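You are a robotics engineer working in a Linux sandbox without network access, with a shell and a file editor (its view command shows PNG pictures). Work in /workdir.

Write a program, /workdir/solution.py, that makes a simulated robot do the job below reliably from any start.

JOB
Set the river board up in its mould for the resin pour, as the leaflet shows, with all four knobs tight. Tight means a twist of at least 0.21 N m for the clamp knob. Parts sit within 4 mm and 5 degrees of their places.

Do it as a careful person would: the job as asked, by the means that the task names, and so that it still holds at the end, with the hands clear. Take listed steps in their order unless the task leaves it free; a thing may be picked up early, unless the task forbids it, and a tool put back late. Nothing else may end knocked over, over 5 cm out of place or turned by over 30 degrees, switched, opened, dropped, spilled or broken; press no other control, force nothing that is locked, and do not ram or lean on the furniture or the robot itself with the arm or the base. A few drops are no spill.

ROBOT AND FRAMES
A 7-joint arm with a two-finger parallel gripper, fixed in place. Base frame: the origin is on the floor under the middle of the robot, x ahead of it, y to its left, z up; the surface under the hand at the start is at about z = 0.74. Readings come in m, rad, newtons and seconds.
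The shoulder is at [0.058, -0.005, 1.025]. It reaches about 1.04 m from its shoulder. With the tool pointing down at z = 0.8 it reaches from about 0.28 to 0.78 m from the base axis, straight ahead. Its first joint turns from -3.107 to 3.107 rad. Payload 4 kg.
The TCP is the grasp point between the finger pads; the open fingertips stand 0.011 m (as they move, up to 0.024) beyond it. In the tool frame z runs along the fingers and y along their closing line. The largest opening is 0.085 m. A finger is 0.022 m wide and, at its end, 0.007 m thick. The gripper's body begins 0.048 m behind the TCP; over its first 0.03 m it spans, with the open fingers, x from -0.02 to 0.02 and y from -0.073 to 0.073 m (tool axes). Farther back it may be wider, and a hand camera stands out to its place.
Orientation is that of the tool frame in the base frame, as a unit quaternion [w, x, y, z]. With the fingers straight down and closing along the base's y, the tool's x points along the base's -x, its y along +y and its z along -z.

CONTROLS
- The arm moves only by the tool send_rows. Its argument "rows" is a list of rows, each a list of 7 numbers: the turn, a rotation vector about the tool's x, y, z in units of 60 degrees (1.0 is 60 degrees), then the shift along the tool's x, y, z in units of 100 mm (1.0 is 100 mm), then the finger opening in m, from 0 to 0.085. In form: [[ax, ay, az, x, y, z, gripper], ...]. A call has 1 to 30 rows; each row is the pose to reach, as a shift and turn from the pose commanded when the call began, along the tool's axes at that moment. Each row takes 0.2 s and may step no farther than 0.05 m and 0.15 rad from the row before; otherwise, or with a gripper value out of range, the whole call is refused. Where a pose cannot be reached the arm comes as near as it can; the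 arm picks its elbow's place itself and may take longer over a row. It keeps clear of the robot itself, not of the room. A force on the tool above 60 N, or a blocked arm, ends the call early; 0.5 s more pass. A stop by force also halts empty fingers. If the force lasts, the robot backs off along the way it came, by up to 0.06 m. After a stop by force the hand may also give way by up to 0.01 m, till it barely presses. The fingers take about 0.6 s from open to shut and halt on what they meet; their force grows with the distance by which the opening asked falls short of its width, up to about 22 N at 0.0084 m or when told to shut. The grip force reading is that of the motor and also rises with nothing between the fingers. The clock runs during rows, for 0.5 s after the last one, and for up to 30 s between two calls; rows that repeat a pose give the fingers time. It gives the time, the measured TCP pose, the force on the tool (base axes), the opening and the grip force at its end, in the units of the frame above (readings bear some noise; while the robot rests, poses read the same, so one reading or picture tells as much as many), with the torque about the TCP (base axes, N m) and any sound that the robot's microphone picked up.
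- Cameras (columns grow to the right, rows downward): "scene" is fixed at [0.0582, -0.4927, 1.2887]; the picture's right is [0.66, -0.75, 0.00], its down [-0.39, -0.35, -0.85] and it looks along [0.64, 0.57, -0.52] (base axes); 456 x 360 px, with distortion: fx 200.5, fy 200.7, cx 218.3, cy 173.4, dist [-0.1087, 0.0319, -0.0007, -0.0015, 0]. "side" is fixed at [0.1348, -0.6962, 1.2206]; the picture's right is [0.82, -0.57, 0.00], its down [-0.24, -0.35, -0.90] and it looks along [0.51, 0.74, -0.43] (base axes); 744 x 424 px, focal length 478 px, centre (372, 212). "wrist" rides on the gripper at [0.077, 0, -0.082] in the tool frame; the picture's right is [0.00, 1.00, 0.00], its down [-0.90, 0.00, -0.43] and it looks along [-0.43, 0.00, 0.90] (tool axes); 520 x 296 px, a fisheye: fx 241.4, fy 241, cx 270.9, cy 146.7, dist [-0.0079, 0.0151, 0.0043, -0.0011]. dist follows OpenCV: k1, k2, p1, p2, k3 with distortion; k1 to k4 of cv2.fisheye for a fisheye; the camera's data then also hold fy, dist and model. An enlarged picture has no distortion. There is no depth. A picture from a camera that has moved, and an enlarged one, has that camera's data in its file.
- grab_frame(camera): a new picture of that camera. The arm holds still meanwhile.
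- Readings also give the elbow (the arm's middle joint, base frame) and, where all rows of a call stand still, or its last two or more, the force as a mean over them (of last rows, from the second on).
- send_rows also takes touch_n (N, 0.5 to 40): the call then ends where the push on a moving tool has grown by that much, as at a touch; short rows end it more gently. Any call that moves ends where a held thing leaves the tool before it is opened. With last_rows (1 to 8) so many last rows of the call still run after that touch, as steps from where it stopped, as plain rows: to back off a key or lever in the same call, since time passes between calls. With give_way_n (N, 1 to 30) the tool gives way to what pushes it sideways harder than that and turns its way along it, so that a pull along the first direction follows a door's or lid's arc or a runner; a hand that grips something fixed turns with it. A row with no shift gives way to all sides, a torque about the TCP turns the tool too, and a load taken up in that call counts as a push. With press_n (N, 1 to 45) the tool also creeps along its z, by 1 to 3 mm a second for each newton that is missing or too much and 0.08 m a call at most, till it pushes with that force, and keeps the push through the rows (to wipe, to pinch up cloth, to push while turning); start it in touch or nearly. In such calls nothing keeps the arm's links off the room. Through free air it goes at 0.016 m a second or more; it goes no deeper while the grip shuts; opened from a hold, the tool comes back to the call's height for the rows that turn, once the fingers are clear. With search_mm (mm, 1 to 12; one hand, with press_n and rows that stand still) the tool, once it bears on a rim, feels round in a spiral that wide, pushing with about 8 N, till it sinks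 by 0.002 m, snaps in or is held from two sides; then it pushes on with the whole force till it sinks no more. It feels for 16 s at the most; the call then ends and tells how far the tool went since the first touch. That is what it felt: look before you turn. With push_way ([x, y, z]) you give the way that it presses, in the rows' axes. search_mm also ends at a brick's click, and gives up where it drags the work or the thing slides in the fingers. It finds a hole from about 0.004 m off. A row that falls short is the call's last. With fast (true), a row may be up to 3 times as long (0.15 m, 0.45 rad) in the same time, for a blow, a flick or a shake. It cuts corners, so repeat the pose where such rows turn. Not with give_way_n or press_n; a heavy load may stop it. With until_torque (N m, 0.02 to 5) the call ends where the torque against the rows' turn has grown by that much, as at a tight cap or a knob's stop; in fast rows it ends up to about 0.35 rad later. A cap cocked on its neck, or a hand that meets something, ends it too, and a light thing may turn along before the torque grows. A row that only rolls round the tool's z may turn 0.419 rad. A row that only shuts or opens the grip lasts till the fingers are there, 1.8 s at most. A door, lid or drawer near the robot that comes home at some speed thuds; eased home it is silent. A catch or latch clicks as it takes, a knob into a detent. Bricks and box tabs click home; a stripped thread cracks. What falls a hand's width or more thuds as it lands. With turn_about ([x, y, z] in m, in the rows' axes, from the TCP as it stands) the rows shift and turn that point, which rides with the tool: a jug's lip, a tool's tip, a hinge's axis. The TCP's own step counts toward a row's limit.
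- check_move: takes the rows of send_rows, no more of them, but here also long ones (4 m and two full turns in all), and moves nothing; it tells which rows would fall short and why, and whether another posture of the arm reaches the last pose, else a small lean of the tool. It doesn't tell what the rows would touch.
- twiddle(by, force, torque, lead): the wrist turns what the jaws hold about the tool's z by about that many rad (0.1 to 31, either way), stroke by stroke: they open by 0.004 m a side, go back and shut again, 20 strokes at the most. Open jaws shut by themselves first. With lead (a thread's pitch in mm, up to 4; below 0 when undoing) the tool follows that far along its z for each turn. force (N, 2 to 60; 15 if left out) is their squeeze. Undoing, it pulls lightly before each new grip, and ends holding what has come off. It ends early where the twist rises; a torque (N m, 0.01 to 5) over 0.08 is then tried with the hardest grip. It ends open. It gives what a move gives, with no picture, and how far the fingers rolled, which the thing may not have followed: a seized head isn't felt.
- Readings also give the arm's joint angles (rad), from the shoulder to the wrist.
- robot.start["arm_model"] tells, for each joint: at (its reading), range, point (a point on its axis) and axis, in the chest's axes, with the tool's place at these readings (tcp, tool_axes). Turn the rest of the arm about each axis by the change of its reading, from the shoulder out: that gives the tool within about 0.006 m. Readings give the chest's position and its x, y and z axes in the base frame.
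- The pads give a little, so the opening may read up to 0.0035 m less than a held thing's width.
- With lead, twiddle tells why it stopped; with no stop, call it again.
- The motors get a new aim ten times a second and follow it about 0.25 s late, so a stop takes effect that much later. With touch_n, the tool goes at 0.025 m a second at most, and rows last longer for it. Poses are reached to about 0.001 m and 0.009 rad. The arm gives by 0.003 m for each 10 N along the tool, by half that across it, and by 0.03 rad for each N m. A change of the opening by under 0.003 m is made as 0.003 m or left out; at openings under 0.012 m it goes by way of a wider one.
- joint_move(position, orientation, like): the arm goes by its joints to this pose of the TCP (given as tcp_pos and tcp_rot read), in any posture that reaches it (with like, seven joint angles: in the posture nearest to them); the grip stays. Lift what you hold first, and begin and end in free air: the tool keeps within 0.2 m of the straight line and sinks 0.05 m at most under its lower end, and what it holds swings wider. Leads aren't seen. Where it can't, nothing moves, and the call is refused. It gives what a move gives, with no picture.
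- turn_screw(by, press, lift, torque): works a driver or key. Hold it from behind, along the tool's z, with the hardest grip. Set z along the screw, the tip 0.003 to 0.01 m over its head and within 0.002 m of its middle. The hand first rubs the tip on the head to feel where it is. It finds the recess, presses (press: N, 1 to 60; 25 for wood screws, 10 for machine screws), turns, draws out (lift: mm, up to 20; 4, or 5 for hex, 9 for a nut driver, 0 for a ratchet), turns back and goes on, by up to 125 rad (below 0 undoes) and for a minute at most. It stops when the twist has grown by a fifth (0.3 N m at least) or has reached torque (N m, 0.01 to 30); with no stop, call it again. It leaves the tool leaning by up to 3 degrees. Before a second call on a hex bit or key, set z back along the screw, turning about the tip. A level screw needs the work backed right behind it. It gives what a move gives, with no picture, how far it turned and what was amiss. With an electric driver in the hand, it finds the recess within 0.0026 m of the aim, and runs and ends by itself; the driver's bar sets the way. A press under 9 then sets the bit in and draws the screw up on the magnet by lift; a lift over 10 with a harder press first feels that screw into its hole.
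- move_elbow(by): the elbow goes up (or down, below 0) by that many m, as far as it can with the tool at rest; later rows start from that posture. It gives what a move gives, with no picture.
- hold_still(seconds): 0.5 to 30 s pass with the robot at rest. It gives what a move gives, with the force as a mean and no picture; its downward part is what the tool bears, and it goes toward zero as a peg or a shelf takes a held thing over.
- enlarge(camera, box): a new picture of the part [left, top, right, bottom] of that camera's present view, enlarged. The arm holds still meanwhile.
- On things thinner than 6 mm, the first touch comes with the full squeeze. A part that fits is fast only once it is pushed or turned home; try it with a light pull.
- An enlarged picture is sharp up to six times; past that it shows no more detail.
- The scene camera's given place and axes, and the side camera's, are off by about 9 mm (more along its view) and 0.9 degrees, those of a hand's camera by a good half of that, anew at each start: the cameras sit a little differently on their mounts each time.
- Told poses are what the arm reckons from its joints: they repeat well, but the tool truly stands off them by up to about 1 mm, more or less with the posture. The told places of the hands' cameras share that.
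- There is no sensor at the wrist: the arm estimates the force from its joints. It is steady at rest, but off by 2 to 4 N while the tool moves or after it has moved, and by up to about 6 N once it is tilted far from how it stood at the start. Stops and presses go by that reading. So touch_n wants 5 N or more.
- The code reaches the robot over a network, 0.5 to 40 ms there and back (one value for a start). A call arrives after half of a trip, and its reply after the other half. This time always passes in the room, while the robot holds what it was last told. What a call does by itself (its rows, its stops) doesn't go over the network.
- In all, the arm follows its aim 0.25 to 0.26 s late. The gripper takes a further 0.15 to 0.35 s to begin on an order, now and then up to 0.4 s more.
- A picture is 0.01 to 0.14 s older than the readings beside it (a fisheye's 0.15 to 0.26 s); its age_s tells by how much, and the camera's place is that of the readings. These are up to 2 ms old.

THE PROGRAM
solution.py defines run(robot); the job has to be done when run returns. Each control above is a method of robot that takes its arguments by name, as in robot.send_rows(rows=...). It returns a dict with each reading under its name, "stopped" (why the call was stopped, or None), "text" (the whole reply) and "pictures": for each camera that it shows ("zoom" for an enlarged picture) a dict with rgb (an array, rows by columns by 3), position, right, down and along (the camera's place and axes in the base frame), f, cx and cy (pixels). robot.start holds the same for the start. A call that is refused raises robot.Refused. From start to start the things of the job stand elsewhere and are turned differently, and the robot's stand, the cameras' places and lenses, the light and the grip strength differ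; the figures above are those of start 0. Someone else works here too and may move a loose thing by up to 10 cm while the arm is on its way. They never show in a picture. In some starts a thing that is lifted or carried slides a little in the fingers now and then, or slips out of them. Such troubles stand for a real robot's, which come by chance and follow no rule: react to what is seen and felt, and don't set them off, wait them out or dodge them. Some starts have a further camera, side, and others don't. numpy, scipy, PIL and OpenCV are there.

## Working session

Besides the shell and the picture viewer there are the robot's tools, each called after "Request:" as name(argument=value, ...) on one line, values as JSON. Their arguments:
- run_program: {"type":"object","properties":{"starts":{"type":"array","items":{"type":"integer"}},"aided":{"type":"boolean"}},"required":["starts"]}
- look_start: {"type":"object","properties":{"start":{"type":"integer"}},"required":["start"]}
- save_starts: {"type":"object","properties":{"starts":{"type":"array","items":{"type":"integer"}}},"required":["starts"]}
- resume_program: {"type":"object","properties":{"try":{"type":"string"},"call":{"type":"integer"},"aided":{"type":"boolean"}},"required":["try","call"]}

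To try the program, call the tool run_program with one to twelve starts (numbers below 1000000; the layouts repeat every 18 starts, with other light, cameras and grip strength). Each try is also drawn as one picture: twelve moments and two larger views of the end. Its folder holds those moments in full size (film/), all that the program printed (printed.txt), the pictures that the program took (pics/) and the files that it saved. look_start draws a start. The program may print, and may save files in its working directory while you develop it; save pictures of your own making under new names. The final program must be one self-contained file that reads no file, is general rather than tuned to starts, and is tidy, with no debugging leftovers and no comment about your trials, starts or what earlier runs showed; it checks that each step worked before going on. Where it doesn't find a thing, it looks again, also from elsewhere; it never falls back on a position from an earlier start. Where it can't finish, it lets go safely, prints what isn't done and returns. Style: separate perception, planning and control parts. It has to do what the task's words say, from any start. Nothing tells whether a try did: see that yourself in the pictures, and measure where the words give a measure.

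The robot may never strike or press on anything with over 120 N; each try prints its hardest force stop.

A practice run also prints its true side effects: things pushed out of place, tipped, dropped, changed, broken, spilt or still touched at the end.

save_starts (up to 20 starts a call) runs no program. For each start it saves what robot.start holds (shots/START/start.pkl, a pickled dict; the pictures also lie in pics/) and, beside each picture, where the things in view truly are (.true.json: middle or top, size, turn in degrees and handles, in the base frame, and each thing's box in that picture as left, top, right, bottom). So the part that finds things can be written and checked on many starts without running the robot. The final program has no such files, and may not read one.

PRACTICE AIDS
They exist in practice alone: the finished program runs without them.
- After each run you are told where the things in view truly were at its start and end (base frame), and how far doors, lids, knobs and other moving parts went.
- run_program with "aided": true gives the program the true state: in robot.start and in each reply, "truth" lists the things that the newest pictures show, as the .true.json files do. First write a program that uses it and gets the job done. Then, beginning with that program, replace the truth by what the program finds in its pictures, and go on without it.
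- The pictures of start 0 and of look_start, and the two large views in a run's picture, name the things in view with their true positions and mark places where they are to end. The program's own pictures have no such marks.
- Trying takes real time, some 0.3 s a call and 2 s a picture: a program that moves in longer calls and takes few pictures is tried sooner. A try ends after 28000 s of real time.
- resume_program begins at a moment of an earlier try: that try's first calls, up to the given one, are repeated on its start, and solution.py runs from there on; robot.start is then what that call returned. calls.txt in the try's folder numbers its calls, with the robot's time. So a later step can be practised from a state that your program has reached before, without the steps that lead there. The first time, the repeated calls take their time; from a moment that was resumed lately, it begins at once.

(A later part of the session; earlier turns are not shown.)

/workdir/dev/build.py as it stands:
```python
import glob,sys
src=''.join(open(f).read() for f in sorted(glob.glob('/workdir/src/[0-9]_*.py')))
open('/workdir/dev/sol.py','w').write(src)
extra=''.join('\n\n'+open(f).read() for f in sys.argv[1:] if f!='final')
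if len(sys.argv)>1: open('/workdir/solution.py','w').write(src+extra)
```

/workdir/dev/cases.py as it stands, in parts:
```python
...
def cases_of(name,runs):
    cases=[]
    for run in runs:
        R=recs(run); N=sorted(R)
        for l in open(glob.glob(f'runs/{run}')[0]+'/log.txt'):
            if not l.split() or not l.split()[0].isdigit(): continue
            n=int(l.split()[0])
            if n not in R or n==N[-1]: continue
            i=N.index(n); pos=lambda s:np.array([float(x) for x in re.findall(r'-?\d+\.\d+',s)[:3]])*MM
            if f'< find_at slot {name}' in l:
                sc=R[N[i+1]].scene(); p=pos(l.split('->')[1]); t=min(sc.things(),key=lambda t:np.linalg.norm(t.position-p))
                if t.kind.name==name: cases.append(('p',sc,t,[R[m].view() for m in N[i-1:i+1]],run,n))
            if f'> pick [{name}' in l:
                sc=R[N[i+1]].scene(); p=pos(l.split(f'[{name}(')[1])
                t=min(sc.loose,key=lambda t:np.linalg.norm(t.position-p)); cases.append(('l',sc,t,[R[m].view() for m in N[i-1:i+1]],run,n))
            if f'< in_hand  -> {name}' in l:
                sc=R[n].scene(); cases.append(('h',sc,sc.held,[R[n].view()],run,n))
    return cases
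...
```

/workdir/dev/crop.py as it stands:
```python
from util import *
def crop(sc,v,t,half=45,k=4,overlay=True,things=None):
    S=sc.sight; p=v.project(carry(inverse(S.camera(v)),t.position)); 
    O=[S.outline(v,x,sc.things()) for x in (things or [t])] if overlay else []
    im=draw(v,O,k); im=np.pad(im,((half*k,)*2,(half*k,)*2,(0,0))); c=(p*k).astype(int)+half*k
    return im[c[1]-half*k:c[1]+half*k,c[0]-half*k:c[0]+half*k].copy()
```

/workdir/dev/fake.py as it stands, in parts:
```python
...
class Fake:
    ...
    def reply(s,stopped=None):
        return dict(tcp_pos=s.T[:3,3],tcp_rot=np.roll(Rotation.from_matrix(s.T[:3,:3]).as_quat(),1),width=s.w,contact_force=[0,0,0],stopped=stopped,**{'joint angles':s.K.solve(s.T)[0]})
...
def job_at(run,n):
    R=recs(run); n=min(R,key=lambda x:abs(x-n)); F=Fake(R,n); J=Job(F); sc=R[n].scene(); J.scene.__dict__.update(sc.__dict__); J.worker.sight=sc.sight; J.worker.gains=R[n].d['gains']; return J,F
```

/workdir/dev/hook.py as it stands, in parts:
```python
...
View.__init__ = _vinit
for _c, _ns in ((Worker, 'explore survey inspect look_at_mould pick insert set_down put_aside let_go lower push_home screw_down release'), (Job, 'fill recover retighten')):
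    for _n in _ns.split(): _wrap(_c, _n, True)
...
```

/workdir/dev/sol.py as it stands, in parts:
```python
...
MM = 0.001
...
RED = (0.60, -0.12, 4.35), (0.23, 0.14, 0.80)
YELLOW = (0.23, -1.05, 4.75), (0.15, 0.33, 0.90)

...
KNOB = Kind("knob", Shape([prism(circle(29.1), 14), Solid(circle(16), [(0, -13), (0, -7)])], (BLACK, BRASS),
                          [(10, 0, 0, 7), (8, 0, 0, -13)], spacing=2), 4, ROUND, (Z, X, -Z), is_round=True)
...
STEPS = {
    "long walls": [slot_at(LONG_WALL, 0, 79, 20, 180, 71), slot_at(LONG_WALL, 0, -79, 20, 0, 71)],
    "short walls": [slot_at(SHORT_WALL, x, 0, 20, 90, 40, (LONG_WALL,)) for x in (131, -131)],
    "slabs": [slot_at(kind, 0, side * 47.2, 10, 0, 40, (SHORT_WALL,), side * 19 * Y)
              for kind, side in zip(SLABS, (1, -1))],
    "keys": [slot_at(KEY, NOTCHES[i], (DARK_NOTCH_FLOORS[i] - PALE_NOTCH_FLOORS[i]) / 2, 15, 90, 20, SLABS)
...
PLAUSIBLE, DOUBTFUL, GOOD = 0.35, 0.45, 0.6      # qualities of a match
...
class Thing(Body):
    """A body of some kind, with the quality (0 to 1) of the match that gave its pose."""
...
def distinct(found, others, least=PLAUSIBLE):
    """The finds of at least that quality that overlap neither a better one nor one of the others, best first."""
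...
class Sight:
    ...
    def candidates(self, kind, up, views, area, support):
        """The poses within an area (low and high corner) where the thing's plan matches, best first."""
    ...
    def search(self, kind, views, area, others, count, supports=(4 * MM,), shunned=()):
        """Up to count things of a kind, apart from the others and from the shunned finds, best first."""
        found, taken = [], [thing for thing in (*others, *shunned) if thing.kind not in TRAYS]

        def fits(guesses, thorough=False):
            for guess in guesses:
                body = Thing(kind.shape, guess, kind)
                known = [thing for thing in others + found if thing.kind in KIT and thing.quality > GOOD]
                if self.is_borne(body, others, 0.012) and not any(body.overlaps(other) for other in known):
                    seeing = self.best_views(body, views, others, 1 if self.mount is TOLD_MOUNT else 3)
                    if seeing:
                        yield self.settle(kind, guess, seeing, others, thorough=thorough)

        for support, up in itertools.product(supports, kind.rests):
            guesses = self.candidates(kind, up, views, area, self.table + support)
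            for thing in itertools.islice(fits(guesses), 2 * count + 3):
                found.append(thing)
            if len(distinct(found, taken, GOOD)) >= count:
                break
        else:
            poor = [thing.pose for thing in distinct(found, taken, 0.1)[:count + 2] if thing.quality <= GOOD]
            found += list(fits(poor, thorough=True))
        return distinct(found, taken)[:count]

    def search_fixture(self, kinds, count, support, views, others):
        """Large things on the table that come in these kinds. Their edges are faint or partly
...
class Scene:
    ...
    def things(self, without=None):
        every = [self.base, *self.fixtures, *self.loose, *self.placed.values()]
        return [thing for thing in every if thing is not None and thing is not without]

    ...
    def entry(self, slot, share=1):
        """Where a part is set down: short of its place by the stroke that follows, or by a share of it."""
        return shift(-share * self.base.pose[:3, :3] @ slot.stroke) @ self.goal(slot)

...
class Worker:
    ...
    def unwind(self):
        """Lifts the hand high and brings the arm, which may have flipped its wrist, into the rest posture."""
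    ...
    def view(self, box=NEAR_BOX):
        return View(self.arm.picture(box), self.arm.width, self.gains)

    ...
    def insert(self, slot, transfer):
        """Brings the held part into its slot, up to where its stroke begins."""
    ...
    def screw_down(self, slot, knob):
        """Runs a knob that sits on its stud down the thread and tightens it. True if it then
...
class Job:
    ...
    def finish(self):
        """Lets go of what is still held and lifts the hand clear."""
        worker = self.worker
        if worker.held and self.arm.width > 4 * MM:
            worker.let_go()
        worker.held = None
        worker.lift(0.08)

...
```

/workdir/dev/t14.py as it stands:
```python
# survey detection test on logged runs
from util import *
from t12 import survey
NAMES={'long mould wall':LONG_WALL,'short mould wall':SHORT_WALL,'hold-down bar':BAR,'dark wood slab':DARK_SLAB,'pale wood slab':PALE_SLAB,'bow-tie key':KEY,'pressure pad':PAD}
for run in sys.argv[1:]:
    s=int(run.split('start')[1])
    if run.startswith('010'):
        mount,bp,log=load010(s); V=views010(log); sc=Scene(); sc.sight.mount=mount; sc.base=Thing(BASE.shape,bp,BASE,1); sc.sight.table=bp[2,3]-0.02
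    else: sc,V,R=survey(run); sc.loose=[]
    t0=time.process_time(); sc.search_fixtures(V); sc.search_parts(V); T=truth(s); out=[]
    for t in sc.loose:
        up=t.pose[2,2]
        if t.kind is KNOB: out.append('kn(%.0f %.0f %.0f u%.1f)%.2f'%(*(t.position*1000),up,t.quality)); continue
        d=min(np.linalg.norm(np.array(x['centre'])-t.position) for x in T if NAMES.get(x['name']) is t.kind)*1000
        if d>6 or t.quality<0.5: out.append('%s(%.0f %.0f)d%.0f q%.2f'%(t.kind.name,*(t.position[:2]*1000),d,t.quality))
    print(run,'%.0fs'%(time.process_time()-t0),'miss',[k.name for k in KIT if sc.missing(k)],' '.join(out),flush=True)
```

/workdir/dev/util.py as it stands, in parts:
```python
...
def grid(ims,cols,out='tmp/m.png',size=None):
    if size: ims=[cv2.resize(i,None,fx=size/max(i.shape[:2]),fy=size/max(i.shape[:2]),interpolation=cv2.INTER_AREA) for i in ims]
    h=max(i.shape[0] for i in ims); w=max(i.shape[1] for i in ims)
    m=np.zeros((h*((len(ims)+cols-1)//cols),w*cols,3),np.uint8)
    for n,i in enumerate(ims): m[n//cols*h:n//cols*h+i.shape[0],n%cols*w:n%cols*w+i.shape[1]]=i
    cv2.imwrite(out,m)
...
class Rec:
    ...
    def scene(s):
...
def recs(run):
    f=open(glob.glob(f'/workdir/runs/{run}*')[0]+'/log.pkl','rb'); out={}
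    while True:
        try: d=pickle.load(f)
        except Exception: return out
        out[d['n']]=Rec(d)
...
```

```bash
cd /workdir; python - <<'E'
import sys
sys.path.insert(0,'dev'); from ed import *
cut(4,'''        for support, up in itertools.product(supports, kind.rests):
            guesses''','''        return distinct(found, taken)[:count]''','''        for support, up in itertools.product(supports, kind.rests):
            guesses = self.candidates(kind, up, views, area, self.table + support)
            for tried, thing in enumerate(itertools.islice(fits(guesses), 2 * count + 8 // len(supports))):
                found.append(thing)
                if tried > count and len(distinct(found, taken, GOOD)) >= count:
                    break
            if len(distinct(found, taken, GOOD)) >= count:
                break
        else:
            poor = [thing.pose for thing in distinct(found, taken, 0.1)[:count + 2] if thing.quality <= GOOD]
            found += list(fits(poor, thorough=True))
''')
sub(4,"2 * count + 8 // len(supports))):","2 * count + 2 + 6 // len(supports))):")
E
python dev/build.py dev/hook.py; cat dev/t12.py | head -12; (cd dev; timeout 560 python t14.py 018_start19 018_start23 018_start27 018_start28 018_start31 > ../tmp/a.txt 2>&1 & timeout 560 python t14.py 018_start20 018_start22 018_start24 018_start26 018_start32 018_start34 > ../tmp/b.txt 2>&1; wait); cat tmp/a.txt tmp/b.txt
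```

```text
from util import *
def survey(run):
    R=recs(run); ns=sorted(R); d=R[ns[9]]; sc=d.scene()
    return sc,[R[n].view(d.d['gains']) for n in ns[:7]],R
if __name__=='__main__':
    sc,V,R=survey('017_start12'); S=sc.sight
    sc.loose=[t for t in sc.loose if t.kind is not KNOB]
    for up in KNOB.rests:
        C=S.candidates(KNOB,up,V,WORK_AREA,S.table+0.004,30)
        print(up,len(C),[tuple((c[:2,3]*1000).round().astype(int).tolist()) for c in C])
        for c in C:
            if np.linalg.norm(c[:2,3]-(0.33,-0.42))<0.04:
018_start19 46s miss [] kn(461 -341 761 u1.0)0.77 kn(573 -272 761 u1.0)0.75 kn(485 -415 761 u1.0)0.73 kn(539 -453 755 u0.0)0.65
018_start23 27s miss [] kn(357 -237 762 u1.0)0.73 kn(417 -297 761 u1.0)0.71 kn(440 -238 762 u1.0)0.68 kn(354 -308 761 u1.0)0.68
018_start27 63s miss [] kn(518 -105 762 u1.0)0.72 kn(470 -143 762 u1.0)0.68 kn(470 -203 762 u1.0)0.66 kn(359 -189 755 u-0.0)0.58
018_start28 41s miss [] dark slab(400 396)d6 q0.74 kn(259 -293 761 u1.0)0.78 kn(319 -293 761 u1.0)0.74 kn(248 -371 761 u1.0)0.73 kn(312 -362 761 u1.0)0.68
018_start31 88s miss [] kn(298 -218 761 u1.0)0.67 kn(260 -142 761 u1.0)0.61 kn(320 -142 761 u1.0)0.61 kn(217 -246 755 u0.0)0.50
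018_start20 43s miss [] kn(421 -285 761 u1.0)0.75 kn(475 -194 761 u1.0)0.74 kn(325 -239 756 u0.7)0.63 kn(310 -291 754 u-0.0)0.63
018_start22 65s miss [] kn(360 -252 762 u1.0)0.69 kn(420 -252 762 u1.0)0.66 kn(444 -190 762 u1.0)0.63 kn(311 -204 755 u-0.0)0.47
018_start24 32s miss [] kn(471 -338 760 u1.0)0.78 kn(413 -300 761 u1.0)0.77 kn(298 -298 761 u1.0)0.73 kn(344 -386 754 u0.7)0.64
018_start26 38s miss [] kn(521 -165 761 u1.0)0.74 kn(522 -221 761 u1.0)0.72 kn(390 -193 761 u1.0)0.72 kn(410 -252 761 u1.0)0.70
018_start32 36s miss [] kn(421 -351 762 u1.0)0.78 kn(516 -230 762 u1.0)0.74 kn(370 -353 762 u1.0)0.70 kn(421 -291 762 u1.0)0.69
018_start34 30s miss [] kn(396 -169 762 u1.0)0.79 kn(470 -141 762 u1.0)0.77 kn(470 -201 762 u1.0)0.75 kn(401 -86 762 u1.0)0.75
```

```bash
cd /workdir; grep -h "< find_at" runs/018_*/log.txt | sed -E 's/.*-> ([a-z ]+)\(.*q([0-9.]+).*/\1 \2/' | python -c "
import sys,collections,numpy as np
d=collections.defaultdict(list)
for l in sys.stdin: *a,q=l.split(); d[' '.join(a)].append(float(q))
for k,v in d.items(): print(k,len(v),np.sort(v)[:9],np.median(v))"; grep "< find_at slot pad" runs/018_start34/log.txt | cut -c1-130; cat > tmp/pd.py <<'E'
import sys; sys.path.insert(0,'dev')
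from crop import *
import re
ims=[]
for l in open('runs/018_start34/log.txt'):
    if '< find_at slot pad' in l and float(l.split('q')[-1].split()[0])<0.55:
        R=recs('018_start34'); N=sorted(R); n=int(l.split()[0]); i=N.index(n); sc=R[N[i+1]].scene()
        p=np.array([float(x) for x in re.findall(r'-?\d+\.\d+',l.split('->')[1])[:3]])*MM
        t=min(sc.things(),key=lambda t:np.linalg.norm(t.position-p))
        for m in N[i-1:i+1]: ims.append(crop(sc,R[m].view(),t,half=35,k=4))
grid(ims,4)
E
python tmp/pd.py
```

```text
long wall 23 [0.68 0.73 0.74 0.74 0.75 0.75 0.75 0.75 0.76] 0.76
short wall 25 [0.28 0.35 0.35 0.77 0.78 0.81 0.81 0.82 0.82] 0.83
pale slab 11 [0.77 0.82 0.83 0.83 0.83 0.84 0.84 0.84 0.85] 0.84
dark slab 11 [0.76 0.77 0.78 0.78 0.79 0.8  0.81 0.82 0.82] 0.8
key 33 [0.47 0.54 0.59 0.63 0.63 0.64 0.66 0.67 0.67] 0.71
pad 45 [0.39 0.48 0.58 0.61 0.62 0.64 0.7  0.71 0.72] 0.78
bar 28 [0.25 0.42 0.48 0.5  0.53 0.54 0.63 0.64 0.65] 0.6799999999999999
knob 45 [0.43 0.53 0.57 0.59 0.6  0.6  0.61 0.62 0.63] 0.69
 334  524.8   < find_at slot pad[95. 47.] -> pad(627.6 136.7 789.8 | -89.9 -0.1 0.1)q0.80 
 362  562.1   < find_at slot pad[-95.  47.] -> pad(627.8 327.0 790.1 | -90.0 0.6 -0.0)q0.39 
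 391  600.9   < find_at slot pad[ 95. -47.] -> pad(531.9 135.9 790.2 | -90.0 1.0 -1.1)q0.85 
 421  647.2   < find_at slot pad[-95. -47.] -> pad(532.1 325.6 790.3 | -89.9 -1.4 -1.7)q0.48 
```

View /workdir/tmp/m.png

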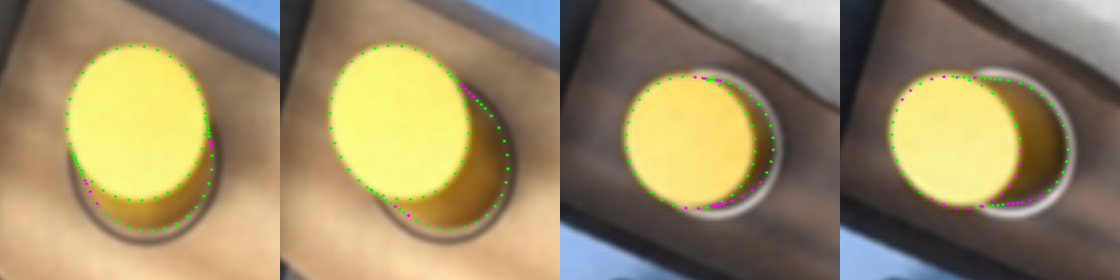

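```bash
cd /workdir; python - <<'E'
import sys
sys.path.insert(0,'dev'); from ed import *
sub(2,"YELLOW = (0.23, -1.05, 4.75), (0.15, 0.33, 0.90)","YELLOW = (0.20, -1.03, 4.80), (0.20, 0.33, 0.95)")
sub('dev/hook.py',"'explore survey inspect","'unwind explore survey inspect")
E
python dev/build.py dev/hook.py; cat > tmp/smoke.py <<'E'
import sys; sys.path.insert(0,'dev')
from fake import *
J,F=job_at('018_start27',574)
F.joint_move=lambda **k:(print('jump',k['position']),F.reply())[1]
J.worker.unwind()
slot=[s for s in STEPS['knobs'] if s not in J.scene.placed][0]
print(J.worker.screw_down(slot,Thing(KNOB.shape,J.scene.entry(slot),KNOB)))
J.finish()
E
python tmp/smoke.py 2>&1 | tail -20
```

```text
rows 2 {'touch_n': 15} (400.9 -160.3 928.2 | -19.2 -11.8 -180.0) 0.085
rows 5 {'touch_n': 15} (400.9 -160.3 1120.0 | -19.2 -0.0 180.0) 0.085
jump [0.47196318319955904, -0.19351667151306712, 1.12]
rows 1 {} (400.9 -160.3 1120.0 | -19.2 -0.0 180.0) 0.0411
rows 17 {} (688.4 328.8 886.1 | 30.0 0.0 180.0) 0.0411
rows 3 {} (688.4 328.8 856.1 | 30.0 0.0 180.0) 0.0411
twiddle {'by': 31, 'force': 22, 'torque': 0.3, 'lead': 1.25}
twiddle {'by': 1.2, 'force': 22, 'torque': 0.39}
twiddle {'by': 1, 'force': 22, 'torque': 0.231}
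rows 4 {} (683.9 326.4 906.1 | 30.0 0.0 180.0) 0.0411
True
rows 2 {'touch_n': 15} (660.2 313.8 986.1 | 30.0 0.0 180.0) 0.0411
```

Request:
run_program(starts=[31,27,26,36,21,25,30,33,35,49,45,52])

```text
start 31: the program ran to its end; ended at 2409 s after 1051 calls; force stops 0; side effects: none; picture: runs/021_start31/film.png
truly, at the start (base frame, m): mould base middle [0.438, 0.23, 0.785], turned -89.0 degrees; long mould wall middle [0.433, 0.712, 0.749], turned 179.0 degrees; short mould wall middle [0.48, -0.088, 0.768], turned -90.0 degrees; hold-down bar middle [0.46, 0.022, 0.756], turned -90.0 degrees; long mould wall middle [0.487, 0.62, 0.768], turned -179.0 degrees; short mould wall middle [0.48, -0.143, 0.768], turned -90.0 degrees; hold-down bar middle [0.46, -0.033, 0.756], turned -90.0 degrees; dark wood slab middle [0.398, 0.558, 0.758], turned -1.0 degrees; pale wood slab middle [0.396, 0.463, 0.758], turned -1.0 degrees; bow-tie key middle [0.289, 0.022, 0.763], turned -90.0 degrees; bow-tie key middle [0.289, -0.033, 0.763], turned -90.0 degrees; bow-tie key middle [0.341, -0.087, 0.763], turned 84.0 degrees; pressure pad middle [0.558, -0.219, 0.758], turned 71.0 degrees; pressure pad middle [0.496, -0.188, 0.758], turned 139.0 degrees; pressure pad middle [0.43, -0.202, 0.758], turned -90.0 degrees; pressure pad middle [0.364, -0.249, 0.752], turned -4.0 degrees
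truly, at the end (base frame, m): mould base middle [0.438, 0.23, 0.785], turned -89.0 degrees; long mould wall middle [0.48, -0.32, 0.89], turned -57.0 degrees; short mould wall middle [0.48, -0.088, 0.768], turned -90.0 degrees; hold-down bar middle [0.46, 0.022, 0.756], turned -90.0 degrees; long mould wall middle [0.517, 0.231, 0.78], turned 91.0 degrees; short mould wall middle [0.48, -0.143, 0.768], turned -90.0 degrees; hold-down bar middle [0.46, -0.033, 0.756], turned -90.0 degrees; dark wood slab middle [0.398, 0.558, 0.758], turned -1.0 degrees; pale wood slab middle [0.396, 0.463, 0.758], turned -1.0 degrees; bow-tie key middle [0.289, 0.022, 0.763], turned -90.0 degrees; bow-tie key middle [0.289, -0.033, 0.763], turned -90.0 degrees; bow-tie key middle [0.341, -0.087, 0.763], turned 84.0 degrees; pressure pad middle [0.558, -0.219, 0.758], turned 71.0 degrees; pressure pad middle [0.496, -0.188, 0.758], turned 139.0 degrees; pressure pad middle [0.43, -0.202, 0.758], turned -90.0 degrees; pressure pad middle [0.364, -0.249, 0.752], turned -4.0 degrees
Setback: the arm couldn't get there.
Setback: the arm couldn't get there.
Setback: the arm couldn't get there.
Setback: no long wall was found.
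Setback: no long wall was found.
Setback: no long wall was found.
Setback: no long wall was found.
Setback: no long wall was found.
Setback: no long wall was found.
Setback: no long wall was found.
Not done: placing 1 of the long walls; placing 2 of the short walls; placing 2 of the slabs; placing 3 of the keys; placing 4 of the pads; placing 2 of the bars; placing 4 of the knobs; tightening all four knobs
placed 1 clock 2409 real 3678 cpu 1232

start 27: the program ran to its end; ended at 2120 s after 705 calls; force stops 0; side effects: none; picture: runs/021_start27/film.png
truly, at the start (base frame, m): mould base middle [0.613, 0.232, 0.785], turned -88.0 degrees; long mould wall middle [0.55, 0.662, 0.768], turned 0.0 degrees; short mould wall middle [0.63, -0.088, 0.768], turned -90.0 degrees; hold-down bar middle [0.61, 0.022, 0.756], turned -90.0 degrees; long mould wall middle [0.526, 0.616, 0.768], turned -178.0 degrees; short mould wall middle [0.63, -0.143, 0.768], turned -90.0 degrees; hold-down bar middle [0.61, -0.033, 0.756], turned -90.0 degrees; dark wood slab middle [0.55, 0.552, 0.758], turned 0.0 degrees; pale wood slab middle [0.55, 0.457, 0.758], turned 0.0 degrees; bow-tie key middle [0.393, 0.069, 0.76], turned 30.0 degrees; bow-tie key middle [0.4, -0.028, 0.763], turned -93.0 degrees; bow-tie key middle [0.439, -0.088, 0.763], turned -90.0 degrees; pressure pad middle [0.726, -0.186, 0.754], turned -110.0 degrees; pressure pad middle [0.635, -0.202, 0.758], turned -90.0 degrees; pressure pad middle [0.58, -0.202, 0.758], turned -90.0 degrees; pressure pad middle [0.525, -0.202, 0.758], turned -90.0 degrees
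truly, at the end (base frame, m): mould base middle [0.613, 0.232, 0.785], turned -88.0 degrees; long mould wall middle [0.692, 0.236, 0.78], turned 92.0 degrees; short mould wall middle [0.619, 0.101, 0.78], turned -87.0 degrees; hold-down bar middle [0.617, 0.137, 0.808], turned -87.0 degrees; long mould wall middle [0.533, 0.229, 0.78], turned -88.0 degrees; short mould wall middle [0.607, 0.363, 0.78], turned -87.0 degrees; hold-down bar middle [0.609, 0.327, 0.808], turned -88.0 degrees; dark wood slab middle [0.57, 0.229, 0.77], turned -88.0 degrees; pale wood slab middle [0.655, 0.234, 0.77], turned -87.0 degrees; bow-tie key middle [0.622, 0.184, 0.775], turned 93.0 degrees; bow-tie key middle [0.608, 0.279, 0.775], turned -87.0 degrees; bow-tie key middle [0.616, 0.232, 0.775], turned -87.0 degrees; pressure pad middle [0.562, 0.323, 0.79], turned 34.0 degrees; pressure pad middle [0.665, 0.139, 0.79], turned -62.0 degrees; pressure pad middle [0.656, 0.329, 0.79], turned -72.0 degrees; pressure pad middle [0.57, 0.135, 0.79], turned -60.0 degrees
The board is set up and its knobs are tight.
placed 19 clock 2120 real 3966 cpu 146

start 26: the program ran to its end; ended at 2061 s after 755 calls; force stops 0; side effects: none; picture: runs/021_start26/film.png
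truly, at the start (base frame, m): mould base middle [0.58, 0.18, 0.785], turned -90.0 degrees; long mould wall middle [0.554, 0.607, 0.768], turned -2.0 degrees; short mould wall middle [0.63, -0.138, 0.768], turned -90.0 degrees; hold-down bar middle [0.61, -0.028, 0.756], turned -90.0 degrees; long mould wall middle [0.553, 0.558, 0.768], turned -2.0 degrees; short mould wall middle [0.63, -0.193, 0.768], turned -90.0 degrees; hold-down bar middle [0.61, -0.083, 0.756], turned -90.0 degrees; dark wood slab middle [0.551, 0.497, 0.758], turned -2.0 degrees; pale wood slab middle [0.548, 0.402, 0.758], turned -2.0 degrees; bow-tie key middle [0.398, 0.054, 0.755], turned -67.0 degrees; bow-tie key middle [0.439, -0.083, 0.763], turned -90.0 degrees; bow-tie key middle [0.468, -0.172, 0.763], turned 179.0 degrees; pressure pad middle [0.683, -0.245, 0.758], turned -65.0 degrees; pressure pad middle [0.477, -0.301, 0.752], turned 2.0 degrees; pressure pad middle [0.618, -0.245, 0.758], turned -9.0 degrees; pressure pad middle [0.521, -0.299, 0.752], turned 180.0 degrees
truly, at the end (base frame, m): mould base middle [0.58, 0.18, 0.785], turned -90.0 degrees; long mould wall middle [0.659, 0.181, 0.78], turned 90.0 degrees; short mould wall middle [0.579, 0.049, 0.78], turned -90.0 degrees; hold-down bar middle [0.58, 0.085, 0.808], turned -90.0 degrees; long mould wall middle [0.5, 0.18, 0.78], turned -90.0 degrees; short mould wall middle [0.58, 0.312, 0.78], turned -90.0 degrees; hold-down bar middle [0.579, 0.275, 0.808], turned -90.0 degrees; dark wood slab middle [0.536, 0.179, 0.77], turned -90.0 degrees; pale wood slab middle [0.622, 0.18, 0.77], turned -90.0 degrees; bow-tie key middle [0.585, 0.131, 0.775], turned -89.0 degrees; bow-tie key middle [0.583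, 0.18, 0.775], turned -89.0 degrees; bow-tie key middle [0.577, 0.228, 0.775], turned -90.0 degrees; pressure pad middle [0.628, 0.085, 0.79], turned -13.0 degrees; pressure pad middle [0.534, 0.274, 0.79], turned 14.0 degrees; pressure pad middle [0.627, 0.274, 0.79], turned 9.0 degrees; pressure pad middle [0.533, 0.085, 0.79], turned -177.0 degrees
Setback: the short wall slipped out of the fingers.
The board is set up and its knobs are tight.
placed 19 clock 2061 real 3787 cpu 128

start 36: the program ran to its end; ended at 1095 s after 723 calls; force stops 0; side effects: none; picture: runs/021_start36/film.png
truly, at the start (base frame, m): mould base middle [0.651, 0.084, 0.785], turned -91.0 degrees; long mould wall middle [0.61, 0.515, 0.768], turned -1.0 degrees; short mould wall middle [0.68, -0.238, 0.768], turned -90.0 degrees; hold-down bar middle [0.66, -0.128, 0.756], turned -90.0 degrees; long mould wall middle [0.609, 0.466, 0.768], turned -1.0 degrees; short mould wall middle [0.68, -0.293, 0.768], turned -90.0 degrees; hold-down bar middle [0.66, -0.183, 0.756], turned -90.0 degrees; dark wood slab middle [0.607, 0.404, 0.758], turned -1.0 degrees; pale wood slab middle [0.605, 0.31, 0.758], turned -1.0 degrees; bow-tie key middle [0.489, -0.128, 0.763], turned -90.0 degrees; bow-tie key middle [0.489, -0.183, 0.763], turned -90.0 degrees; bow-tie key middle [0.489, -0.238, 0.763], turned -90.0 degrees; pressure pad middle [0.745, -0.328, 0.758], turned 8.0 degrees; pressure pad middle [0.685, -0.352, 0.758], turned -90.0 degrees; pressure pad middle [0.63, -0.352, 0.758], turned -90.0 degrees; pressure pad middle [0.575, -0.352, 0.758], turned -90.0 degrees
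truly, at the end (base frame, m): mould base middle [0.651, 0.084, 0.785], turned -91.0 degrees; long mould wall middle [0.572, 0.086, 0.78], turned -91.0 degrees; short mould wall middle [0.648, -0.046, 0.78], turned -91.0 degrees; hold-down bar middle [0.65, -0.01, 0.808], turned -91.0 degrees; long mould wall middle [0.73, 0.082, 0.78], turned 89.0 degrees; short mould wall middle [0.653, 0.216, 0.78], turned -91.0 degrees; hold-down bar middle [0.665, -0.089, 0.751], turned 117.0 degrees; dark wood slab middle [0.608, 0.085, 0.77], turned -91.0 degrees; pale wood slab middle [0.693, 0.084, 0.77], turned -91.0 degrees; bow-tie key middle [0.654, 0.084, 0.775], turned -91.0 degrees; bow-tie key middle [0.648, 0.133, 0.775], turned -91.0 degrees; bow-tie key middle [0.656, 0.036, 0.775], turned -91.0 degrees; pressure pad middle [0.701, 0.179, 0.79], turned 65.0 degrees; pressure pad middle [0.697, -0.011, 0.79], turned -55.0 degrees; pressure pad middle [0.602, -0.01, 0.79], turned -96.0 degrees; pressure pad middle [0.606, 0.18, 0.79], turned -59.0 degrees
Setback: the bar slipped out of the fingers.
Setback: there is no way to take the bar.
Setback: there is no way to take the bar.
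Setback: there is no way to take the bar.
Setback: there is no way to take the bar.
Setback: there is no way to take the bar.
Setback: there is no way to take the bar.
Setback: there is no way to take the bar.
Setback: there is no way to take the bar.
Setback: there is no way to take the bar.
Setback: there is no way to take the bar.
Not done: placing 1 of the bars; placing 4 of the knobs; tightening all four knobs
placed 14 clock 1095 real 1615 cpu 224

start 21: the program ran to its end; ended at 1993 s after 737 calls; force stops 0; side effects: none; picture: runs/021_start21/film.png
truly, at the start (base frame, m): mould base middle [0.564, 0.131, 0.785], turned -88.0 degrees; long mould wall middle [0.5, 0.562, 0.768], turned 0.0 degrees; short mould wall middle [0.58, -0.188, 0.768], turned -90.0 degrees; hold-down bar middle [0.56, -0.078, 0.756], turned -90.0 degrees; long mould wall middle [0.5, 0.513, 0.768], turned 0.0 degrees; short mould wall middle [0.58, -0.243, 0.768], turned -90.0 degrees; hold-down bar middle [0.56, -0.133, 0.756], turned -90.0 degrees; dark wood slab middle [0.5, 0.452, 0.758], turned 0.0 degrees; pale wood slab middle [0.5, 0.357, 0.758], turned 0.0 degrees; bow-tie key middle [0.388, 0.013, 0.755], turned 111.0 degrees; bow-tie key middle [0.389, -0.133, 0.763], turned -90.0 degrees; bow-tie key middle [0.338, -0.179, 0.763], turned 89.0 degrees; pressure pad middle [0.675, -0.294, 0.754], turned 30.0 degrees; pressure pad middle [0.585, -0.302, 0.758], turned -90.0 degrees; pressure pad middle [0.502, -0.348, 0.752], turned -2.0 degrees; pressure pad middle [0.624, -0.306, 0.758], turned -74.0 degrees
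truly, at the end (base frame, m): mould base middle [0.564, 0.131, 0.785], turned -88.0 degrees; long mould wall middle [0.485, 0.128, 0.78], turned -87.0 degrees; short mould wall middle [0.57, 0.001, 0.78], turned -88.0 degrees; hold-down bar middle [0.568, 0.036, 0.808], turned -88.0 degrees; long mould wall middle [0.643, 0.135, 0.78], turned 92.0 degrees; short mould wall middle [0.558, 0.262, 0.78], turned -88.0 degrees; hold-down bar middle [0.56, 0.226, 0.808], turned -87.0 degrees; dark wood slab middle [0.521, 0.129, 0.77], turned -87.0 degrees; pale wood slab middle [0.607, 0.134, 0.77], turned -88.0 degrees; bow-tie key middle [0.56, 0.18, 0.775], turned 93.0 degrees; bow-tie key middle [0.567, 0.132, 0.775], turned -86.0 degrees; bow-tie key middle [0.572, 0.084, 0.775], turned 93.0 degrees; pressure pad middle [0.521, 0.035, 0.79], turned -147.0 degrees; pressure pad middle [0.608, 0.229, 0.79], turned -59.0 degrees; pressure pad middle [0.514, 0.224, 0.79], turned -14.0 degrees; pressure pad middle [0.616, 0.039, 0.79], turned -72.0 degrees
The board is set up and its knobs are tight.
placed 19 clock 1993 real 3711 cpu 179

start 25: the program ran to its end; ended at 1064 s after 676 calls; force stops 0; side effects: none; picture: runs/021_start25/film.png
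truly, at the start (base frame, m): mould base middle [0.492, 0.084, 0.785], turned -91.0 degrees; long mould wall middle [0.45, 0.512, 0.768], turned 0.0 degrees; short mould wall middle [0.591, -0.26, 0.768], turned -92.0 degrees; hold-down bar middle [0.503, -0.125, 0.756], turned -91.0 degrees; long mould wall middle [0.45, 0.463, 0.768], turned 0.0 degrees; short mould wall middle [0.521, -0.291, 0.768], turned -91.0 degrees; hold-down bar middle [0.502, -0.18, 0.756], turned -91.0 degrees; dark wood slab middle [0.45, 0.402, 0.758], turned 0.0 degrees; pale wood slab middle [0.45, 0.307, 0.758], turned 0.0 degrees; bow-tie key middle [0.305, -0.095, 0.762], turned 140.0 degrees; bow-tie key middle [0.331, -0.178, 0.763], turned -91.0 degrees; bow-tie key middle [0.383, -0.227, 0.763], turned 101.0 degrees; pressure pad middle [0.58, -0.35, 0.758], turned -91.0 degrees; pressure pad middle [0.525, -0.35, 0.758], turned -91.0 degrees; pressure pad middle [0.47, -0.349, 0.758], turned -91.0 degrees; pressure pad middle [0.411, -0.366, 0.758], turned 153.0 degrees
truly, at the end (base frame, m): mould base middle [0.493, 0.085, 0.785], turned -91.0 degrees; long mould wall middle [0.413, 0.086, 0.78], turned -91.0 degrees; short mould wall middle [0.494, 0.216, 0.78], turned -91.0 degrees; hold-down bar middle [0.503, -0.126, 0.756], turned -91.0 degrees; long mould wall middle [0.572, 0.083, 0.78], turned 89.0 degrees; short mould wall middle [0.49, -0.047, 0.78], turned 89.0 degrees; hold-down bar middle [0.508, -0.095, 0.752], turned -91.0 degrees; dark wood slab middle [0.449, 0.085, 0.77], turned -91.0 degrees; pale wood slab middle [0.535, 0.083, 0.77], turned -91.0 degrees; bow-tie key middle [0.495, 0.084, 0.775], turned 89.0 degrees; bow-tie key middle [0.489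, 0.132, 0.775], turned -91.0 degrees; bow-tie key middle [0.498, 0.036, 0.775], turned 88.0 degrees; pressure pad middle [0.541, 0.179, 0.79], turned -51.0 degrees; pressure pad middle [0.443, -0.009, 0.79], turned -63.0 degrees; pressure pad middle [0.447, 0.181, 0.79], turned -44.0 degrees; pressure pad middle [0.539, -0.011, 0.79], turned -169.0 degrees
Setback: the short wall didn't go in.
Setback: the short wall slipped out of the fingers.
Setback: the short wall slipped out of the fingers.
Setback: the bar slipped out of the fingers.
Setback: there is no way to take the bar.
Setback: there is no way to take the bar.
Setback: there is no way to take the bar.
Setback: there is no way to take the bar.
Setback: there is no way to take the bar.
Setback: there is no way to take the bar.
Setback: there is no way to take the bar.
Setback: there is no way to look at that place.
Setback: there is no way to look at that place.
Not done: placing 2 of the bars; placing 4 of the knobs; tightening all four knobs
placed 13 clock 1064 real 1668 cpu 185

start 30: the program ran to its end; ended at 1171 s after 617 calls; force stops 0; side effects: none; picture: runs/021_start30/film.png
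truly, at the start (base frame, m): mould base middle [0.497, 0.081, 0.785], turned -92.0 degrees; long mould wall middle [0.441, 0.512, 0.768], turned -2.0 degrees; short mould wall middle [0.722, -0.211, 0.76], turned 9.0 degrees; hold-down bar middle [0.51, -0.128, 0.756], turned -90.0 degrees; long mould wall middle [0.439, 0.463, 0.768], turned -2.0 degrees; short mould wall middle [0.53, -0.293, 0.768], turned -90.0 degrees; hold-down bar middle [0.51, -0.183, 0.756], turned -90.0 degrees; dark wood slab middle [0.437, 0.402, 0.758], turned -2.0 degrees; pale wood slab middle [0.416, 0.316, 0.758], turned 2.0 degrees; bow-tie key middle [0.296, -0.086, 0.76], turned 146.0 degrees; bow-tie key middle [0.339, -0.183, 0.763], turned -90.0 degrees; bow-tie key middle [0.376, -0.227, 0.763], turned -86.0 degrees; pressure pad middle [0.59, -0.352, 0.758], turned -90.0 degrees; pressure pad middle [0.535, -0.352, 0.758], turned -90.0 degrees; pressure pad middle [0.476, -0.334, 0.758], turned -87.0 degrees; pressure pad middle [0.26, -0.372, 0.752], turned -90.0 degrees
truly, at the end (base frame, m): mould base middle [0.497, 0.081, 0.785], turned -92.0 degrees; long mould wall middle [0.576, 0.079, 0.78], turned 88.0 degrees; short mould wall middle [0.492, -0.05, 0.78], turned 88.0 degrees; hold-down bar middle [0.51, -0.128, 0.756], turned -90.0 degrees; long mould wall middle [0.417, 0.084, 0.78], turned -92.0 degrees; short mould wall middle [0.502, 0.213, 0.78], turned -92.0 degrees; hold-down bar middle [0.51, -0.183, 0.756], turned -90.0 degrees; dark wood slab middle [0.455, 0.084, 0.77], turned -92.0 degrees; pale wood slab middle [0.54, 0.081, 0.77], turned -92.0 degrees; bow-tie key middle [0.501, 0.082, 0.775], turned 88.0 degrees; bow-tie key middle [0.495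, 0.13, 0.775], turned -92.0 degrees; bow-tie key middle [0.343, -0.502, 0.755], turned -90.0 degrees; pressure pad middle [0.59, -0.352, 0.758], turned -90.0 degrees; pressure pad middle [0.535, -0.352, 0.758], turned -90.0 degrees; pressure pad middle [0.476, -0.334, 0.758], turned -87.0 degrees; pressure pad middle [0.26, -0.372, 0.752], turned -90.0 degrees
Setback: the key doesn't sit fast in its place.
Setback: the key didn't go in.
Setback: the key didn't go in.
Setback: the key didn't go in.
Setback: there is no free place for the key.
Setback: there is no free place for the key.
Setback: there is no free place for the key.
Setback: there is no free place for the key.
Setback: there is no free place for the key.
Setback: there is no free place for the key.
Setback: there is no free place for the key.
Setback: there is no free place for the key.
Setback: there is no free place for the key.
Not done: placing 2 of the keys; placing 4 of the pads; placing 2 of the bars; placing 4 of the knobs; tightening all four knobs
placed 7 clock 1171 real 2554 cpu 194

start 33: the program ran to its end; ended at 1846 s after 667 calls; force stops 0; side effects: none; picture: runs/021_start33/film.png
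truly, at the start (base frame, m): mould base middle [0.532, 0.077, 0.785], turned -91.0 degrees; long mould wall middle [0.59, 0.514, 0.768], turned -11.0 degrees; short mould wall middle [0.619, -0.259, 0.768], turned 76.0 degrees; hold-down bar middle [0.56, -0.137, 0.756], turned -91.0 degrees; long mould wall middle [0.504, 0.473, 0.768], turned -5.0 degrees; short mould wall middle [0.576, -0.303, 0.768], turned -91.0 degrees; hold-down bar middle [0.559, -0.192, 0.756], turned -91.0 degrees; dark wood slab middle [0.499, 0.412, 0.758], turned -5.0 degrees; pale wood slab middle [0.505, 0.316, 0.758], turned -4.0 degrees; bow-tie key middle [0.355, -0.057, 0.755], turned -101.0 degrees; bow-tie key middle [0.388, -0.188, 0.763], turned -91.0 degrees; bow-tie key middle [0.386, -0.243, 0.763], turned -91.0 degrees; pressure pad middle [0.628, -0.342, 0.758], turned -168.0 degrees; pressure pad middle [0.579, -0.362, 0.758], turned -91.0 degrees; pressure pad middle [0.537, -0.346, 0.758], turned -126.0 degrees; pressure pad middle [0.47, -0.328, 0.758], turned -136.0 degrees
truly, at the end (base frame, m): mould base middle [0.532, 0.077, 0.785], turned -91.0 degrees; long mould wall middle [0.453, 0.079, 0.78], turned -91.0 degrees; short mould wall middle [0.53, -0.053, 0.78], turned 89.0 degrees; hold-down bar middle [0.53, -0.018, 0.808], turned -91.0 degrees; long mould wall middle [0.611, 0.077, 0.78], turned 89.0 degrees; short mould wall middle [0.535, 0.209, 0.78], turned -91.0 degrees; hold-down bar middle [0.534, 0.173, 0.808], turned -91.0 degrees; dark wood slab middle [0.489, 0.079, 0.77], turned -91.0 degrees; pale wood slab middle [0.575, 0.078, 0.77], turned -91.0 degrees; bow-tie key middle [0.535, 0.079, 0.775], turned -91.0 degrees; bow-tie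 key middle [0.529, 0.127, 0.775], turned -91.0 degrees; bow-tie key middle [0.537, 0.031, 0.775], turned -91.0 degrees; pressure pad middle [0.486, 0.174, 0.79], turned -144.0 degrees; pressure pad middle [0.484, -0.016, 0.79], turned -63.0 degrees; pressure pad middle [0.581, 0.173, 0.79], turned -62.0 degrees; pressure pad middle [0.578, -0.017, 0.79], turned -102.0 degrees
The board is set up and its knobs are tight.
placed 19 clock 1846 real 3319 cpu 113

start 35: the program ran to its end; ended at 2025 s after 771 calls; force stops 0; side effects: none; picture: runs/021_start35/film.png
truly, at the start (base frame, m): mould base middle [0.53, 0.03, 0.785], turned -90.0 degrees; long mould wall middle [0.558, 0.483, 0.768], turned -178.0 degrees; short mould wall middle [0.769, -0.257, 0.76], turned -158.0 degrees; hold-down bar middle [0.56, -0.178, 0.756], turned -90.0 degrees; long mould wall middle [0.495, 0.425, 0.768], turned 3.0 degrees; short mould wall middle [0.565, -0.302, 0.768], turned -117.0 degrees; hold-down bar middle [0.56, -0.233, 0.756], turned -90.0 degrees; dark wood slab middle [0.498, 0.364, 0.758], turned 3.0 degrees; pale wood slab middle [0.502, 0.269, 0.758], turned 3.0 degrees; bow-tie key middle [0.35, -0.105, 0.755], turned -113.0 degrees; bow-tie key middle [0.389, -0.233, 0.763], turned -90.0 degrees; bow-tie key middle [0.389, -0.288, 0.763], turned -90.0 degrees; pressure pad middle [0.593, -0.436, 0.754], turned 144.0 degrees; pressure pad middle [0.48, -0.436, 0.754], turned 59.0 degrees; pressure pad middle [0.53, -0.402, 0.758], turned -90.0 degrees; pressure pad middle [0.479, -0.38, 0.758], turned -149.0 degrees
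truly, at the end (base frame, m): mould base middle [0.53, 0.03, 0.785], turned -90.0 degrees; long mould wall middle [0.609, 0.029, 0.78], turned 90.0 degrees; short mould wall middle [0.53, -0.102, 0.78], turned -90.0 degrees; hold-down bar middle [0.529, 0.125, 0.808], turned -90.0 degrees; long mould wall middle [0.45, 0.029, 0.78], turned -90.0 degrees; short mould wall middle [0.53, 0.16, 0.78], turned -90.0 degrees; hold-down bar middle [0.53, -0.065, 0.808], turned -90.0 degrees; dark wood slab middle [0.487, 0.028, 0.77], turned -90.0 degrees; pale wood slab middle [0.572, 0.029, 0.77], turned -90.0 degrees; bow-tie key middle [0.533, 0.028, 0.775], turned -89.0 degrees; bow-tie key middle [0.537, -0.02, 0.775], turned -89.0 degrees; bow-tie key middle [0.526, 0.076, 0.775], turned -89.0 degrees; pressure pad middle [0.483, 0.123, 0.79], turned 19.0 degrees; pressure pad middle [0.483, -0.066, 0.79], turned 154.0 degrees; pressure pad middle [0.578, 0.124, 0.79], turned -50.0 degrees; pressure pad middle [0.578, -0.066, 0.79], turned -111.0 degrees
Setback: the dark slab slipped out of the fingers.
Setback: the dark slab isn't where it was.
Setback: the pad doesn't sit fast in its place.
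The board is set up and its knobs are tight.
placed 19 clock 2025 real 3608 cpu 135

start 49: the program ran to its end; ended at 424 s after 222 calls; force stops 0; side effects: none; picture: runs/021_start49/film.png
truly, at the start (base frame, m): mould base middle [0.438, 0.23, 0.785], turned -89.0 degrees; long mould wall middle [0.433, 0.712, 0.749], turned 179.0 degrees; short mould wall middle [0.48, -0.088, 0.768], turned -90.0 degrees; hold-down bar middle [0.46, 0.022, 0.756], turned -90.0 degrees; long mould wall middle [0.487, 0.62, 0.768], turned -179.0 degrees; short mould wall middle [0.48, -0.143, 0.768], turned -90.0 degrees; hold-down bar middle [0.46, -0.033, 0.756], turned -90.0 degrees; dark wood slab middle [0.398, 0.558, 0.758], turned -1.0 degrees; pale wood slab middle [0.396, 0.463, 0.758], turned -1.0 degrees; bow-tie key middle [0.289, 0.022, 0.763], turned -90.0 degrees; bow-tie key middle [0.289, -0.033, 0.763], turned -90.0 degrees; bow-tie key middle [0.341, -0.087, 0.763], turned 84.0 degrees; pressure pad middle [0.558, -0.219, 0.758], turned 71.0 degrees; pressure pad middle [0.496, -0.188, 0.758], turned 139.0 degrees; pressure pad middle [0.43, -0.202, 0.758], turned -90.0 degrees; pressure pad middle [0.364, -0.249, 0.752], turned -4.0 degrees
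truly, at the end (base frame, m): mould base middle [0.438, 0.23, 0.785], turned -89.0 degrees; long mould wall middle [0.359, 0.23, 0.78], turned -90.0 degrees; short mould wall middle [0.425, 0.095, 0.802], turned -84.0 degrees; hold-down bar middle [0.46, 0.022, 0.756], turned -90.0 degrees; long mould wall middle [0.517, 0.232, 0.78], turned 91.0 degrees; short mould wall middle [0.48, -0.143, 0.768], turned -90.0 degrees; hold-down bar middle [0.46, -0.033, 0.756], turned -90.0 degrees; dark wood slab middle [0.398, 0.558, 0.758], turned -1.0 degrees; pale wood slab middle [0.396, 0.463, 0.758], turned -1.0 degrees; bow-tie key middle [0.289, 0.022, 0.763], turned -90.0 degrees; bow-tie key middle [0.289, -0.033, 0.763], turned -90.0 degrees; bow-tie key middle [0.341, -0.087, 0.763], turned 84.0 degrees; pressure pad middle [0.558, -0.219, 0.758], turned 71.0 degrees; pressure pad middle [0.496, -0.188, 0.758], turned 139.0 degrees; pressure pad middle [0.43, -0.202, 0.758], turned -90.0 degrees; pressure pad middle [0.364, -0.249, 0.752], turned -4.0 degrees
Setback: it found no way there; nothing moved.
Setback: it found no way there; nothing moved.
Setback: it found no way there; nothing moved.
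Setback: it found no way there; nothing moved.
Setback: it found no way there; nothing moved.
Setback: it found no way there; nothing moved.
Setback: it found no way there; nothing moved.
Setback: it found no way there; nothing moved.
Setback: it found no way there; nothing moved.
Setback: it found no way there; nothing moved.
Not done: placing 2 of the short walls; placing 2 of the slabs; placing 3 of the keys; placing 4 of the pads; placing 2 of the bars; placing 4 of the knobs; tightening all four knobs
placed 2 clock 424 real 822 cpu 93

start 45: the program ran to its end; ended at 2284 s after 752 calls; force stops 0; side effects: none; picture: runs/021_start45/film.png
truly, at the start (base frame, m): mould base middle [0.613, 0.232, 0.785], turned -88.0 degrees; long mould wall middle [0.55, 0.662, 0.768], turned 0.0 degrees; short mould wall middle [0.63, -0.088, 0.768], turned -90.0 degrees; hold-down bar middle [0.61, 0.022, 0.756], turned -90.0 degrees; long mould wall middle [0.526, 0.616, 0.768], turned -178.0 degrees; short mould wall middle [0.63, -0.143, 0.768], turned -90.0 degrees; hold-down bar middle [0.61, -0.033, 0.756], turned -90.0 degrees; dark wood slab middle [0.55, 0.552, 0.758], turned 0.0 degrees; pale wood slab middle [0.55, 0.457, 0.758], turned 0.0 degrees; bow-tie key middle [0.393, 0.068, 0.76], turned 30.0 degrees; bow-tie key middle [0.4, -0.028, 0.763], turned -93.0 degrees; bow-tie key middle [0.439, -0.088, 0.763], turned -90.0 degrees; pressure pad middle [0.726, -0.187, 0.754], turned -110.0 degrees; pressure pad middle [0.635, -0.202, 0.758], turned -90.0 degrees; pressure pad middle [0.58, -0.202, 0.758], turned -90.0 degrees; pressure pad middle [0.525, -0.202, 0.758], turned -90.0 degrees
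truly, at the end (base frame, m): mould base middle [0.613, 0.232, 0.785], turned -88.0 degrees; long mould wall middle [0.692, 0.235, 0.78], turned 92.0 degrees; short mould wall middle [0.618, 0.101, 0.78], turned -88.0 degrees; hold-down bar middle [0.616, 0.137, 0.808], turned -87.0 degrees; long mould wall middle [0.533, 0.229, 0.78], turned -88.0 degrees; short mould wall middle [0.608, 0.363, 0.78], turned -88.0 degrees; hold-down bar middle [0.609, 0.327, 0.808], turned -88.0 degrees; dark wood slab middle [0.569, 0.229, 0.77], turned -88.0 degrees; pale wood slab middle [0.655, 0.235, 0.77], turned -88.0 degrees; bow-tie key middle [0.621, 0.184, 0.775], turned 94.0 degrees; bow-tie key middle [0.608, 0.28, 0.775], turned -86.0 degrees; bow-tie key middle [0.616, 0.232, 0.775], turned -86.0 degrees; pressure pad middle [0.562, 0.324, 0.79], turned 35.0 degrees; pressure pad middle [0.656, 0.33, 0.79], turned -42.0 degrees; pressure pad middle [0.569, 0.136, 0.79], turned -67.0 degrees; pressure pad middle [0.665, 0.14, 0.79], turned -65.0 degrees
Setback: the pale slab isn't where it was.
The board is set up and its knobs are tight.
placed 19 clock 2284 real 4374 cpu 153

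start 52: the program ran to its end; ended at 1942 s after 695 calls; force stops 0; side effects: none; picture: runs/021_start52/film.png
truly, at the start (base frame, m): mould base middle [0.58, 0.23, 0.785], turned -90.0 degrees; long mould wall middle [0.573, 0.693, 0.766], turned -16.0 degrees; short mould wall middle [0.829, -0.102, 0.76], turned -17.0 degrees; hold-down bar middle [0.61, 0.022, 0.756], turned -90.0 degrees; long mould wall middle [0.55, 0.613, 0.768], turned 0.0 degrees; short mould wall middle [0.63, -0.143, 0.768], turned -90.0 degrees; hold-down bar middle [0.61, -0.033, 0.756], turned -90.0 degrees; dark wood slab middle [0.55, 0.552, 0.758], turned 0.0 degrees; pale wood slab middle [0.55, 0.457, 0.758], turned 0.0 degrees; bow-tie key middle [0.426, 0.084, 0.759], turned -171.0 degrees; bow-tie key middle [0.439, -0.033, 0.763], turned -90.0 degrees; bow-tie key middle [0.478, -0.078, 0.763], turned 99.0 degrees; pressure pad middle [0.724, -0.197, 0.754], turned 153.0 degrees; pressure pad middle [0.635, -0.202, 0.758], turned -90.0 degrees; pressure pad middle [0.58, -0.202, 0.758], turned -90.0 degrees; pressure pad middle [0.534, -0.193, 0.758], turned 82.0 degrees
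truly, at the end (base frame, m): mould base middle [0.58, 0.23, 0.785], turned -90.0 degrees; long mould wall middle [0.659, 0.23, 0.78], turned 90.0 degrees; short mould wall middle [0.58, 0.098, 0.78], turned 90.0 degrees; hold-down bar middle [0.58, 0.324, 0.808], turned -90.0 degrees; long mould wall middle [0.5, 0.229, 0.78], turned -90.0 degrees; short mould wall middle [0.58, 0.361, 0.78], turned -90.0 degrees; hold-down bar middle [0.58, 0.135, 0.808], turned -90.0 degrees; dark wood slab middle [0.537, 0.228, 0.77], turned -90.0 degrees; pale wood slab middle [0.623, 0.23, 0.77], turned -90.0 degrees; bow-tie key middle [0.577, 0.277, 0.775], turned -89.0 degrees; bow-tie key middle [0.583, 0.229, 0.775], turned -89.0 degrees; bow-tie key middle [0.587, 0.181, 0.775], turned 91.0 degrees; pressure pad middle [0.532, 0.134, 0.79], turned -8.0 degrees; pressure pad middle [0.533, 0.323, 0.79], turned -68.0 degrees; pressure pad middle [0.627, 0.324, 0.79], turned -62.0 degrees; pressure pad middle [0.628, 0.135, 0.79], turned 97.0 degrees
The board is set up and its knobs are tight.
placed 19 clock 1942 real 3357 cpu 113
```

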